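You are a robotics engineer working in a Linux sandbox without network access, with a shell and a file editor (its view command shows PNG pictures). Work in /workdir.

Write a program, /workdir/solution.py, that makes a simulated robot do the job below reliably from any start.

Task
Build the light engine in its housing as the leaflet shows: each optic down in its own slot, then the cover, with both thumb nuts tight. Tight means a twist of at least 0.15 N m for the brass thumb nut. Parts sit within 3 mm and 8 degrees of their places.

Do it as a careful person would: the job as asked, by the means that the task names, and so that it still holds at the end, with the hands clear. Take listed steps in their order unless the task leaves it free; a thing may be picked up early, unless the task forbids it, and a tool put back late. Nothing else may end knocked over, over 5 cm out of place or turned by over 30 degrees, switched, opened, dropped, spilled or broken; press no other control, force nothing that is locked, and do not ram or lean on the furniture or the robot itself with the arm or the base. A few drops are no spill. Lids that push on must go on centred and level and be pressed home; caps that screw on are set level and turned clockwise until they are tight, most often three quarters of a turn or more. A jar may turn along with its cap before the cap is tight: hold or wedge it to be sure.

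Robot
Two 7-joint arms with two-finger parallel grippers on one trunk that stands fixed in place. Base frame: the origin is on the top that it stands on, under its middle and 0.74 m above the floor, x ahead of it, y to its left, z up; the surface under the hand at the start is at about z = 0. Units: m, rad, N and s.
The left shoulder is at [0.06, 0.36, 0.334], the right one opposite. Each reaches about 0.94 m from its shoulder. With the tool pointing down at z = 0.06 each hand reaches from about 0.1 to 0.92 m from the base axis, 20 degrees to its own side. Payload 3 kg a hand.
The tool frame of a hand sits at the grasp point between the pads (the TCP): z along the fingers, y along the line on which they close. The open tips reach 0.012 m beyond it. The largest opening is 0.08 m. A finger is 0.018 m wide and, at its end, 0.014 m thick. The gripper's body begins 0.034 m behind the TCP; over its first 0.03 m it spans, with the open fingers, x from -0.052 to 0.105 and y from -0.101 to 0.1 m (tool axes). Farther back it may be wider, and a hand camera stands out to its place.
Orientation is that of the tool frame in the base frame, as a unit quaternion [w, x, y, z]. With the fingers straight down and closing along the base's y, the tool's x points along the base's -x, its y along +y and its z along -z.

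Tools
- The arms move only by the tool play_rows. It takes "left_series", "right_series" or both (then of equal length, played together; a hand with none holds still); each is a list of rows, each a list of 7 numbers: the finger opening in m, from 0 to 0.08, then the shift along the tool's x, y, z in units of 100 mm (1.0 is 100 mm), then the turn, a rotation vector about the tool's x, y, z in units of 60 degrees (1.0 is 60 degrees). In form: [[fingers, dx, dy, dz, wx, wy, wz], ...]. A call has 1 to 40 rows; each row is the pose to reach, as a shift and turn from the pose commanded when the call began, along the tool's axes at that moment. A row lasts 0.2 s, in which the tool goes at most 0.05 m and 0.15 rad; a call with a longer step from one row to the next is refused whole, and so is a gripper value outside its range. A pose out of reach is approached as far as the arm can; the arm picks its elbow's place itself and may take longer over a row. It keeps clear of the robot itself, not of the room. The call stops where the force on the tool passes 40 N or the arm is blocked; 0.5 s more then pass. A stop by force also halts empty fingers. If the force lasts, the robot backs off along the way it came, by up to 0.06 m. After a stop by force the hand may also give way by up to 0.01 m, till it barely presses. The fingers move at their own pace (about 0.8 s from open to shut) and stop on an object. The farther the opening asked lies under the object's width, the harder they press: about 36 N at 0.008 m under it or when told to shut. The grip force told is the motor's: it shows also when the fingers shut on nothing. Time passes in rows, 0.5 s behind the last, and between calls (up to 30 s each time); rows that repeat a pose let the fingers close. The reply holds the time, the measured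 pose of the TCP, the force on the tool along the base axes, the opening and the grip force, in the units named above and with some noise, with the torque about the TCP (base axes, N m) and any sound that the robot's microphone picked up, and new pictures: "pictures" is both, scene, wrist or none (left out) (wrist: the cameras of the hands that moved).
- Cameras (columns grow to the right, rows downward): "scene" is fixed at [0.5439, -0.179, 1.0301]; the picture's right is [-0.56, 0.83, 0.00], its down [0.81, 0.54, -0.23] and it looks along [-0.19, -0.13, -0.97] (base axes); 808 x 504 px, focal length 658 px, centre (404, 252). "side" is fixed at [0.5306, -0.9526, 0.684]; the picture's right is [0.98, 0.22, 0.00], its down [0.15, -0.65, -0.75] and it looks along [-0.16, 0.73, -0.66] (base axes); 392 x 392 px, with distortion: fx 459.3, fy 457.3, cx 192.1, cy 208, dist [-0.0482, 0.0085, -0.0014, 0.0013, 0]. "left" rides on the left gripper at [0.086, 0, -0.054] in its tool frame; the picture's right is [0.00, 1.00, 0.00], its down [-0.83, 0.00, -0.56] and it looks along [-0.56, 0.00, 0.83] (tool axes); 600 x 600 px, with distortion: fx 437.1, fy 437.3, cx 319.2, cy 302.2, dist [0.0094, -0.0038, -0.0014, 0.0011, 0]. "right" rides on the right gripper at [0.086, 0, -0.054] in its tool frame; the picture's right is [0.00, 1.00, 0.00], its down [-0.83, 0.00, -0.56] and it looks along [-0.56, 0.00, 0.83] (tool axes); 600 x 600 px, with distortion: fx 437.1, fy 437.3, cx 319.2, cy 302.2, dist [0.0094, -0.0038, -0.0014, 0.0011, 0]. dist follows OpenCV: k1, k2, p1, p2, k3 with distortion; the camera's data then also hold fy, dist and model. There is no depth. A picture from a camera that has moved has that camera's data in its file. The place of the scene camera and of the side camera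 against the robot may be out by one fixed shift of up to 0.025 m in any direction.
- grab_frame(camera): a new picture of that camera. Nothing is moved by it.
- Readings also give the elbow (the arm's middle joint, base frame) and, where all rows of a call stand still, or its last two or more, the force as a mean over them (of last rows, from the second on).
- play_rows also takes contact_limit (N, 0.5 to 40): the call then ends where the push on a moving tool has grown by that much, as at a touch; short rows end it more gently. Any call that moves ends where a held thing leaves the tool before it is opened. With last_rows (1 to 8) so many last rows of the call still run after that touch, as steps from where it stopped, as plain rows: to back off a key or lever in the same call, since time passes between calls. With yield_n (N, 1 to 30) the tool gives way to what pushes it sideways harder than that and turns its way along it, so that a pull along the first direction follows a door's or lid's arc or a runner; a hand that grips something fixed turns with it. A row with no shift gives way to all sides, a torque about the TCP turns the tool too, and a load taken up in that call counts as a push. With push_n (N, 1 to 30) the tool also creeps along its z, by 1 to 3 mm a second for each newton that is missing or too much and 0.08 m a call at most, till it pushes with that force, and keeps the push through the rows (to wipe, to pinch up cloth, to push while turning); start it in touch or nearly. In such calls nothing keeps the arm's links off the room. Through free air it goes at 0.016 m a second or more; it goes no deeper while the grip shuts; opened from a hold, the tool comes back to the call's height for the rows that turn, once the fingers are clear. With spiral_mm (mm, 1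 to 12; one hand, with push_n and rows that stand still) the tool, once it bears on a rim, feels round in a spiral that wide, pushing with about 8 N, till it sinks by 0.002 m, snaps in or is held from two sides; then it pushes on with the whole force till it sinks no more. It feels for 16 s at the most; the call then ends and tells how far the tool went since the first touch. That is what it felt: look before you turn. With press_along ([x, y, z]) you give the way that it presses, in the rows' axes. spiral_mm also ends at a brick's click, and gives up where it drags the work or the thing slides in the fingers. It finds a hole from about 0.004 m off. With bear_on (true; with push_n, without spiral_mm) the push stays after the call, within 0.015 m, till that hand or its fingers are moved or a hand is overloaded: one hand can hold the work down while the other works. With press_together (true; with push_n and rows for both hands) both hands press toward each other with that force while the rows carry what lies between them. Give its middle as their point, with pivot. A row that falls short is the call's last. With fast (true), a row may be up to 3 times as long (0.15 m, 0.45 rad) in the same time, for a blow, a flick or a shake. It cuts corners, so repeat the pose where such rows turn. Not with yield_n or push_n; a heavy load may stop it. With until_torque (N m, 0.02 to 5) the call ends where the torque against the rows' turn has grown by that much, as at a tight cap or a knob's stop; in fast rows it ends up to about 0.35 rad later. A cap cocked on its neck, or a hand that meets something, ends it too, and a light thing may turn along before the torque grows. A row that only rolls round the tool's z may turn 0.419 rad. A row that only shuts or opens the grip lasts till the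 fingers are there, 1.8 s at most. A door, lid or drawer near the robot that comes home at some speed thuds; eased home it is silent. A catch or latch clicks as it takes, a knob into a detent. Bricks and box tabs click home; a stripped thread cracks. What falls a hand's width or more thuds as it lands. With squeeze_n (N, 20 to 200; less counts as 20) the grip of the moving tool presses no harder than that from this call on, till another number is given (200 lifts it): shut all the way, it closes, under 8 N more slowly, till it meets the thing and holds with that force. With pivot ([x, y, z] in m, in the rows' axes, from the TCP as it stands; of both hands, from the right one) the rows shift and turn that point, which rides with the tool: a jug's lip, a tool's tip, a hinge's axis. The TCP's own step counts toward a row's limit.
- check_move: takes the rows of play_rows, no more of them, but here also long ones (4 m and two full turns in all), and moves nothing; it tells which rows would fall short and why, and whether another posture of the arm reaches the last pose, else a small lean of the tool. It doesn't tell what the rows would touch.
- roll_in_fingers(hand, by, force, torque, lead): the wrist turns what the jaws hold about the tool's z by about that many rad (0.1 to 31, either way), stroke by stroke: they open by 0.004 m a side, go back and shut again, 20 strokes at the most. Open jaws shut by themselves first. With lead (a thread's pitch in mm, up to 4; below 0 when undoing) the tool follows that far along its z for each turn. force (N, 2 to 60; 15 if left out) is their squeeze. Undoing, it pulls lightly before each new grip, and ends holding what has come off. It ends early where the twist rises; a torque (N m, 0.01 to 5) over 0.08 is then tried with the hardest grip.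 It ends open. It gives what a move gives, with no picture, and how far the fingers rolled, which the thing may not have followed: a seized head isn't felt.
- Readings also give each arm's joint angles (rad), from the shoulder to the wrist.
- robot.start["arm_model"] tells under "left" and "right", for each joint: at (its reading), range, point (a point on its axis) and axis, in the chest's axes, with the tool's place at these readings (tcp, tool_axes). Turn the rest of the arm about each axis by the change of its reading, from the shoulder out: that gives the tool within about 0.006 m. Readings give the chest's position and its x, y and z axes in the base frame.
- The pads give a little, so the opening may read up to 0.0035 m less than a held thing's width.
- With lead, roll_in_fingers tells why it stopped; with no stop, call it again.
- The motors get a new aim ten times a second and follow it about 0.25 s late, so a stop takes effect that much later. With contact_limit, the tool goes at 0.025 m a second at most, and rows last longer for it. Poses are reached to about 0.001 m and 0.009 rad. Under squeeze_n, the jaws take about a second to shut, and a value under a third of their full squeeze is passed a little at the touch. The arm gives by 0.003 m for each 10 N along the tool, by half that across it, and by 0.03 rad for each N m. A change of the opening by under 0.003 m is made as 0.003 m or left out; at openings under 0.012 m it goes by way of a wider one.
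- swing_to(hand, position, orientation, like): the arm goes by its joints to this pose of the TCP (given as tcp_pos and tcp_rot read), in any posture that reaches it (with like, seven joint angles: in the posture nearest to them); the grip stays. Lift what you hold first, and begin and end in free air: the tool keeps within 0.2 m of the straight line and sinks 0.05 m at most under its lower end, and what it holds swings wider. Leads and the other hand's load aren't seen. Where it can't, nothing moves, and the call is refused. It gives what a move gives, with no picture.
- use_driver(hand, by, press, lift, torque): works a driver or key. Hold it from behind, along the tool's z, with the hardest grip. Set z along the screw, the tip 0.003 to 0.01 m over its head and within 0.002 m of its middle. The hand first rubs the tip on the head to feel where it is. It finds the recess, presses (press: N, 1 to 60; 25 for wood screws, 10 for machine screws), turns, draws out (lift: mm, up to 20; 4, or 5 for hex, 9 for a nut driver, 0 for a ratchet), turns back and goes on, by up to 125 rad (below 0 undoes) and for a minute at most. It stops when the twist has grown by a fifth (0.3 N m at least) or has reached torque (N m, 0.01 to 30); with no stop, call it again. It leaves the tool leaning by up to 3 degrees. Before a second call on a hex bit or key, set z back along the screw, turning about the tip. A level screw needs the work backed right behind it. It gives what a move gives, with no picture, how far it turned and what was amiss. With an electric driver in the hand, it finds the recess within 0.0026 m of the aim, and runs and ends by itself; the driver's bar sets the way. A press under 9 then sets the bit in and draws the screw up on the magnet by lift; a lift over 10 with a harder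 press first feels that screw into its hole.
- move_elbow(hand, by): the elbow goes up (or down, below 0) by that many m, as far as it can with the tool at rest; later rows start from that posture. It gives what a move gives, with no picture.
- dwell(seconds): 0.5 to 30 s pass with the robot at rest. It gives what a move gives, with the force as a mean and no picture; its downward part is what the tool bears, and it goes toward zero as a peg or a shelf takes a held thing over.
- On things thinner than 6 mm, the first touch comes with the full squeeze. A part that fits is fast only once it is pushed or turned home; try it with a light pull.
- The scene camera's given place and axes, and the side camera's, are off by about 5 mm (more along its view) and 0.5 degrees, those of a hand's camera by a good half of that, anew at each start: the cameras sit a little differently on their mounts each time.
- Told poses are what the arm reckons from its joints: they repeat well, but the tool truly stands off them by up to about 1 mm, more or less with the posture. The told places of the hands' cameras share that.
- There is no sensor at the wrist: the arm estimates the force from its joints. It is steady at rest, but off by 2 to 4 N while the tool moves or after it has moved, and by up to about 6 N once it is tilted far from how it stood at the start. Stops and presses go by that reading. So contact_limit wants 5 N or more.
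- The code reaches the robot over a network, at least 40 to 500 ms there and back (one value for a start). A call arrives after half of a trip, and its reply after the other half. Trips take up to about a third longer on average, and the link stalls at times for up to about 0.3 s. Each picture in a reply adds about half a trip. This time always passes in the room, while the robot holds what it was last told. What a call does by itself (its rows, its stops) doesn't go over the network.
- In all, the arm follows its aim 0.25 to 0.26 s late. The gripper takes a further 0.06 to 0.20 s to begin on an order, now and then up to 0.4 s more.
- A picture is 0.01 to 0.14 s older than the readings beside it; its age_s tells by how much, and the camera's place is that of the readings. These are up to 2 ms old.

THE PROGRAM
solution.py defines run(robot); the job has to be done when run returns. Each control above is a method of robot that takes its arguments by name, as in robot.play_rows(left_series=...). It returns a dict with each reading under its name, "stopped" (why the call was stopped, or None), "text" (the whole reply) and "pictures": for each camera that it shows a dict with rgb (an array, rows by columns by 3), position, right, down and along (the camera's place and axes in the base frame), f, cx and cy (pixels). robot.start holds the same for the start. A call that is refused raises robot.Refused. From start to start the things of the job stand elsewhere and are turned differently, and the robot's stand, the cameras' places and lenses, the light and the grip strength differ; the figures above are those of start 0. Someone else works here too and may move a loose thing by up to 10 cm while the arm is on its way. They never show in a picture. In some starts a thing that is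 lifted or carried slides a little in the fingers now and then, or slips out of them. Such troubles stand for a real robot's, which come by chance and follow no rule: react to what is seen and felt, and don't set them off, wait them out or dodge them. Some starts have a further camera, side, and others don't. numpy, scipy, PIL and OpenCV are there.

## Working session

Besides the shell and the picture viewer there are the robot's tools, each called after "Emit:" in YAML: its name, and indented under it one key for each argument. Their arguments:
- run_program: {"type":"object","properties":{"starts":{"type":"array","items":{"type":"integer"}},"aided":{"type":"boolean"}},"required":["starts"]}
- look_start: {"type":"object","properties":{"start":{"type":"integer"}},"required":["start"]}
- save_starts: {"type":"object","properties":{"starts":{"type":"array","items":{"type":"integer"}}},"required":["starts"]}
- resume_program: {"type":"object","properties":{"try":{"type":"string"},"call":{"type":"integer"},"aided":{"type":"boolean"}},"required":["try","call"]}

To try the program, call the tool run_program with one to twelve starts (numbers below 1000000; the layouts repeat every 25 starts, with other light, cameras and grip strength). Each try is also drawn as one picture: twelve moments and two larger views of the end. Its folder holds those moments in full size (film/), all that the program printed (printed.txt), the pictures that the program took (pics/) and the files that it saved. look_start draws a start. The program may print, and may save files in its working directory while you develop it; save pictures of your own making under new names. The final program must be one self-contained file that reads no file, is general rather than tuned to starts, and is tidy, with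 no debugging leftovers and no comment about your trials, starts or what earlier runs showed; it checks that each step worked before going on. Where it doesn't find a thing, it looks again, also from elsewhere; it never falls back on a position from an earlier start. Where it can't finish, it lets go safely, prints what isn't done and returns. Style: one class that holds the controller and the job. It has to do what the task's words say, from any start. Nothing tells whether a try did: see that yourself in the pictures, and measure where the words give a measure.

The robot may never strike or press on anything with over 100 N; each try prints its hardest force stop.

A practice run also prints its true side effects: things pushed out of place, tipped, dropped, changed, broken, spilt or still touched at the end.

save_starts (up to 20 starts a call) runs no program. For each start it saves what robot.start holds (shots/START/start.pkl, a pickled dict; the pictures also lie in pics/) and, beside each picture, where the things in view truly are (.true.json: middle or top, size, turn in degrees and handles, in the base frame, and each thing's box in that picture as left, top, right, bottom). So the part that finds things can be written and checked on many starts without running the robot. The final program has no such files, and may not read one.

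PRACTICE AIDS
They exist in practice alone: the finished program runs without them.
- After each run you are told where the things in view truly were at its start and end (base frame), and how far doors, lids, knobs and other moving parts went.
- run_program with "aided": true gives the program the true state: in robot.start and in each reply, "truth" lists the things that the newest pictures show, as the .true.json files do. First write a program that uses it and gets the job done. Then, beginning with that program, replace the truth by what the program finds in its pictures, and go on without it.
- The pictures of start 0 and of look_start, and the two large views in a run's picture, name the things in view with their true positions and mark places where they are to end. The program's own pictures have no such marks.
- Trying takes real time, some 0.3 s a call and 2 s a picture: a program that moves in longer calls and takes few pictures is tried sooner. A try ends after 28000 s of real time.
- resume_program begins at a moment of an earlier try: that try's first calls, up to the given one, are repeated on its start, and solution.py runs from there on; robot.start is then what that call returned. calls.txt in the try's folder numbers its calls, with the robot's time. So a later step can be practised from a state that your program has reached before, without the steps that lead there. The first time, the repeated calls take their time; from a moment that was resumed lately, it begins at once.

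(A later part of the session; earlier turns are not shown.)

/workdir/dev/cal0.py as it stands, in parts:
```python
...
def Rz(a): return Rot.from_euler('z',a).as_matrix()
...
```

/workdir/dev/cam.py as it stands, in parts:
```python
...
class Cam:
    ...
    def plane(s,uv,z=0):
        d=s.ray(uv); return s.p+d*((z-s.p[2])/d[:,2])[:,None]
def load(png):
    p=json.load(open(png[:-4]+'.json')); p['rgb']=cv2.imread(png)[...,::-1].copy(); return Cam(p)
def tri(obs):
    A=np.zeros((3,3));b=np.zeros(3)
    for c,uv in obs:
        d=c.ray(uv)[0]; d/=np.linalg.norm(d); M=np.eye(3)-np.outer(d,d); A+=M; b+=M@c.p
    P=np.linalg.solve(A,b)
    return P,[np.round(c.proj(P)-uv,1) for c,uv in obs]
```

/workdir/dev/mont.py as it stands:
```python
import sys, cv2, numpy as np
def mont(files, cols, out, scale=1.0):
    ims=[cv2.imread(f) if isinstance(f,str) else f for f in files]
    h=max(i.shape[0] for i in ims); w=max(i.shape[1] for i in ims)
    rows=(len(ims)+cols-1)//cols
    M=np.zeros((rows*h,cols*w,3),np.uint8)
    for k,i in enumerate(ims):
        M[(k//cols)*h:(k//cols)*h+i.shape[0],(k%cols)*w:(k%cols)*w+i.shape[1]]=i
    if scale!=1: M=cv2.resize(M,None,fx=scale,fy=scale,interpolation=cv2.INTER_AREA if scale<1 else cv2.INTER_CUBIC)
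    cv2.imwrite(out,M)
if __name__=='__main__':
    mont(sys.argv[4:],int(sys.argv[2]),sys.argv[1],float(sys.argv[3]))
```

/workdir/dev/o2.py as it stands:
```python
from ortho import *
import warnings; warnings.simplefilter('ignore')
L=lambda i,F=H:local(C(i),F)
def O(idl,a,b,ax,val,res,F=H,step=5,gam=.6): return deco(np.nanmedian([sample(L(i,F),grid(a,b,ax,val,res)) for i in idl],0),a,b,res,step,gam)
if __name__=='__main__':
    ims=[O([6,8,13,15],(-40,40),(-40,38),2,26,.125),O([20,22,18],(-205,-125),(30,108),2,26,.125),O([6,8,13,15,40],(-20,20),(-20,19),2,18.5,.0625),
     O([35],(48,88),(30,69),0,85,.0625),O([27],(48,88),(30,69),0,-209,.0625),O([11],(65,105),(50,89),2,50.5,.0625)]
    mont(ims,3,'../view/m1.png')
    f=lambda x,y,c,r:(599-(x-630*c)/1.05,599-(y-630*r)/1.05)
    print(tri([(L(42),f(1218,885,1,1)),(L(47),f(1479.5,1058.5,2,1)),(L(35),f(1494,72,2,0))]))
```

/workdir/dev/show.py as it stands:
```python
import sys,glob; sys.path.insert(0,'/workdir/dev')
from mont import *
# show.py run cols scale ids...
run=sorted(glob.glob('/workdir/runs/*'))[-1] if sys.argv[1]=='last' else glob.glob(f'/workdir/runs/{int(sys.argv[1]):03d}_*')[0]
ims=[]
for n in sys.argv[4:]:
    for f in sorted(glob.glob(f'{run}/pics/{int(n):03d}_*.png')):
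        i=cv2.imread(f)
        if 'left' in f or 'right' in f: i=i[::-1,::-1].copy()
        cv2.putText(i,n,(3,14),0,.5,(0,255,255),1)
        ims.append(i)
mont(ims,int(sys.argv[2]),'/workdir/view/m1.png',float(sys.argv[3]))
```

View /workdir/view/m1.png

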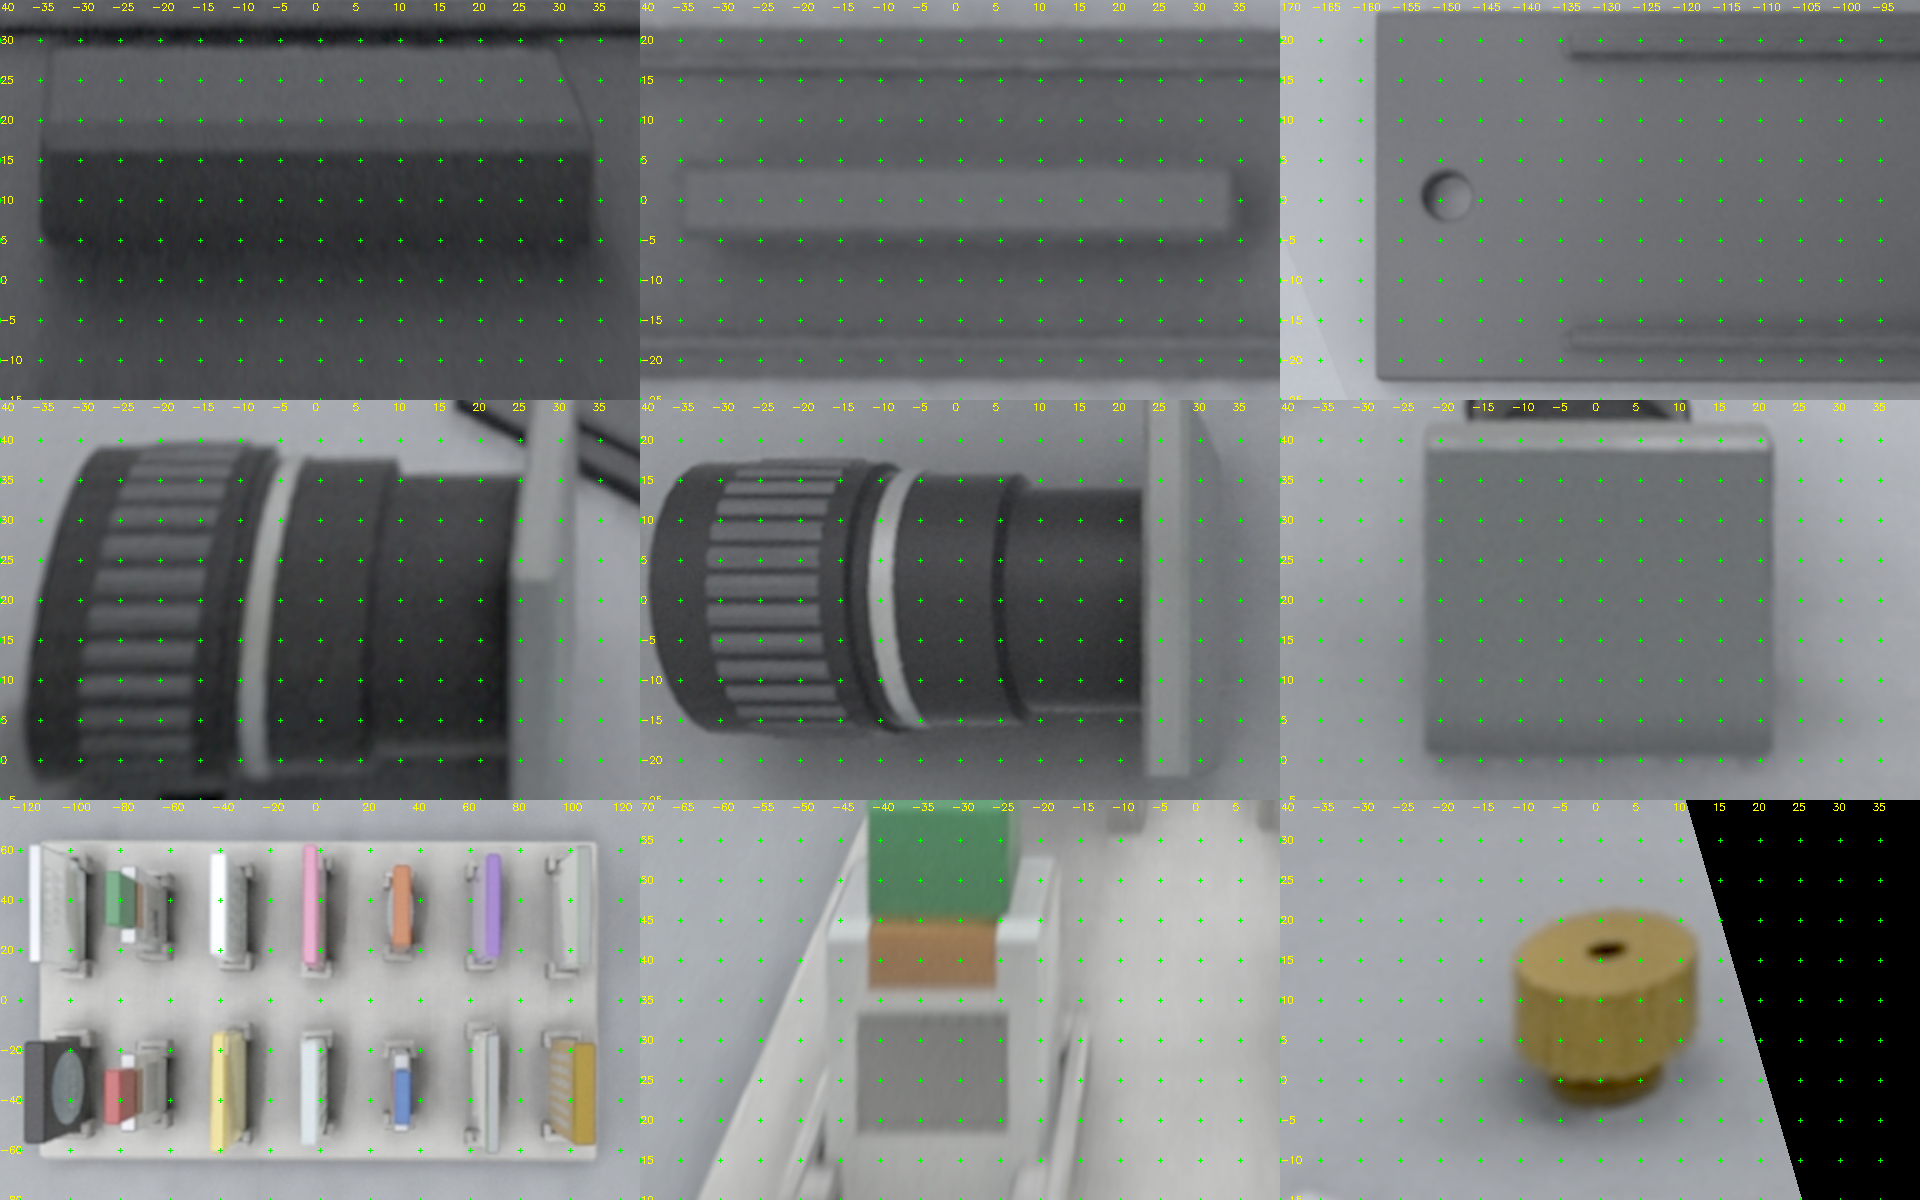

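```bash
cd /workdir
df -h . | tail -1; cd dev; cat > o4.py <<'E'
from o2 import *
d='/workdir/runs/003_start0/pics/'
K=lambda i:load(d+f'{i:03d}_right.png')
l=load('/workdir/shots/0/pics/000_left.png')
print(K(3).plane([[599-80/2,599-1008/2],[599-948/2,599-868/2]]))
print('BR',tri([(K(3),(599-948/2,599-868/2)),(K(15),(599-(1456-900)/1.5,599-(1760-900)/1.5)),(l,(113,240))]))
e='/workdir/runs/004_start0/pics/'
A,B,E=load(e+'049_right.png'),load(e+'051_right.png'),load(e+'057_right.png')
print('TL',tri([(A,(599-463,599-339)),(B,(599-413,599-318)),(E,(599-484,599-359))]))
print('table corner',A.plane([(599-228,599-378)]),B.plane([(599-235,599-322),(599-2,599-452)]))
sc=load('/workdir/shots/0/pics/000_scene.png')
P=sc.plane([(2,142),(762,3)]); print(P, P@Rz(-np.pi/4))
sc=load('/workdir/shots/1/pics/000_scene.png')
P=sc.plane([(61,457),(790,110),(620,480),(420,275),(490,205),(412,345)]); print(P, P@Rz(np.pi/4))
for s,pts in ((12,[(690,170),(84,252),(405,245)]),(3,[(162,40),(520,5),(385,232)])):
    sc=load(f'/workdir/shots/{s}/pics/000_scene.png'); print(sc.plane(pts)@Rz(-np.pi/4))
ims=[]
for s in (0,1,3,5,7,9):
    c=load(f'/workdir/shots/{s}/pics/000_side.png'); print(c.p); ims.append(cv2.resize(c.rgb[...,::-1],(500,500*c.rgb.shape[0]//c.rgb.shape[1])))
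mont(ims,3,'../view/m1.png')
E
python3 o4.py
```

```text
/dev/vda        252G  1.6G   80G   2% /
[[ 0.364  0.02   0.   ]
 [ 0.689 -0.254  0.   ]]
BR (array([ 0.683, -0.254,  0.008]), [array([ 0.1, -0.6]), array([ 0.9, -2. ]), array([0.6, 1.8])])
TL (array([0.466, 0.15 , 0.256]), [array([ 4.4, -1.2]), array([0.9, 1.9]), array([-7.2, -1.4])])
table corner [[0.23  0.601 0.   ]] [[ 0.232  0.605  0.   ]
 [-0.065  0.226  0.   ]]
[[ 0.559 -0.979  0.   ]
 [-0.386 -0.041  0.   ]] [[ 1.088 -0.297  0.   ]
 [-0.244 -0.302  0.   ]]
[[-0.417  0.015  0.   ]
 [ 1.135  0.363  0.   ]
 [ 0.553 -0.256  0.   ]
 [ 0.295  0.195  0.   ]
 [ 0.466  0.304  0.   ]
 [ 0.247  0.066  0.   ]] [[-0.285  0.306  0.   ]
 [ 1.059 -0.546  0.   ]
 [ 0.209 -0.572  0.   ]
 [ 0.346 -0.07   0.   ]
 [ 0.544 -0.115  0.   ]
 [ 0.221 -0.129  0.   ]]
[[ 1.082  0.596  0.   ]
 [-0.25  -0.301  0.   ]
 [ 0.486  0.078  0.   ]]
[[ 1.044  0.578  0.   ]
 [ 1.027 -0.366  0.   ]
 [ 0.446  0.069  0.   ]]
[ 0.531 -0.953  0.684]
[1.042 1.165 0.632]
[ 0.641 -1.378  0.462]
[ 0.497 -1.089  0.339]
[ 0.599 -0.91   0.786]
[ 0.767 -0.94   1.158]
```

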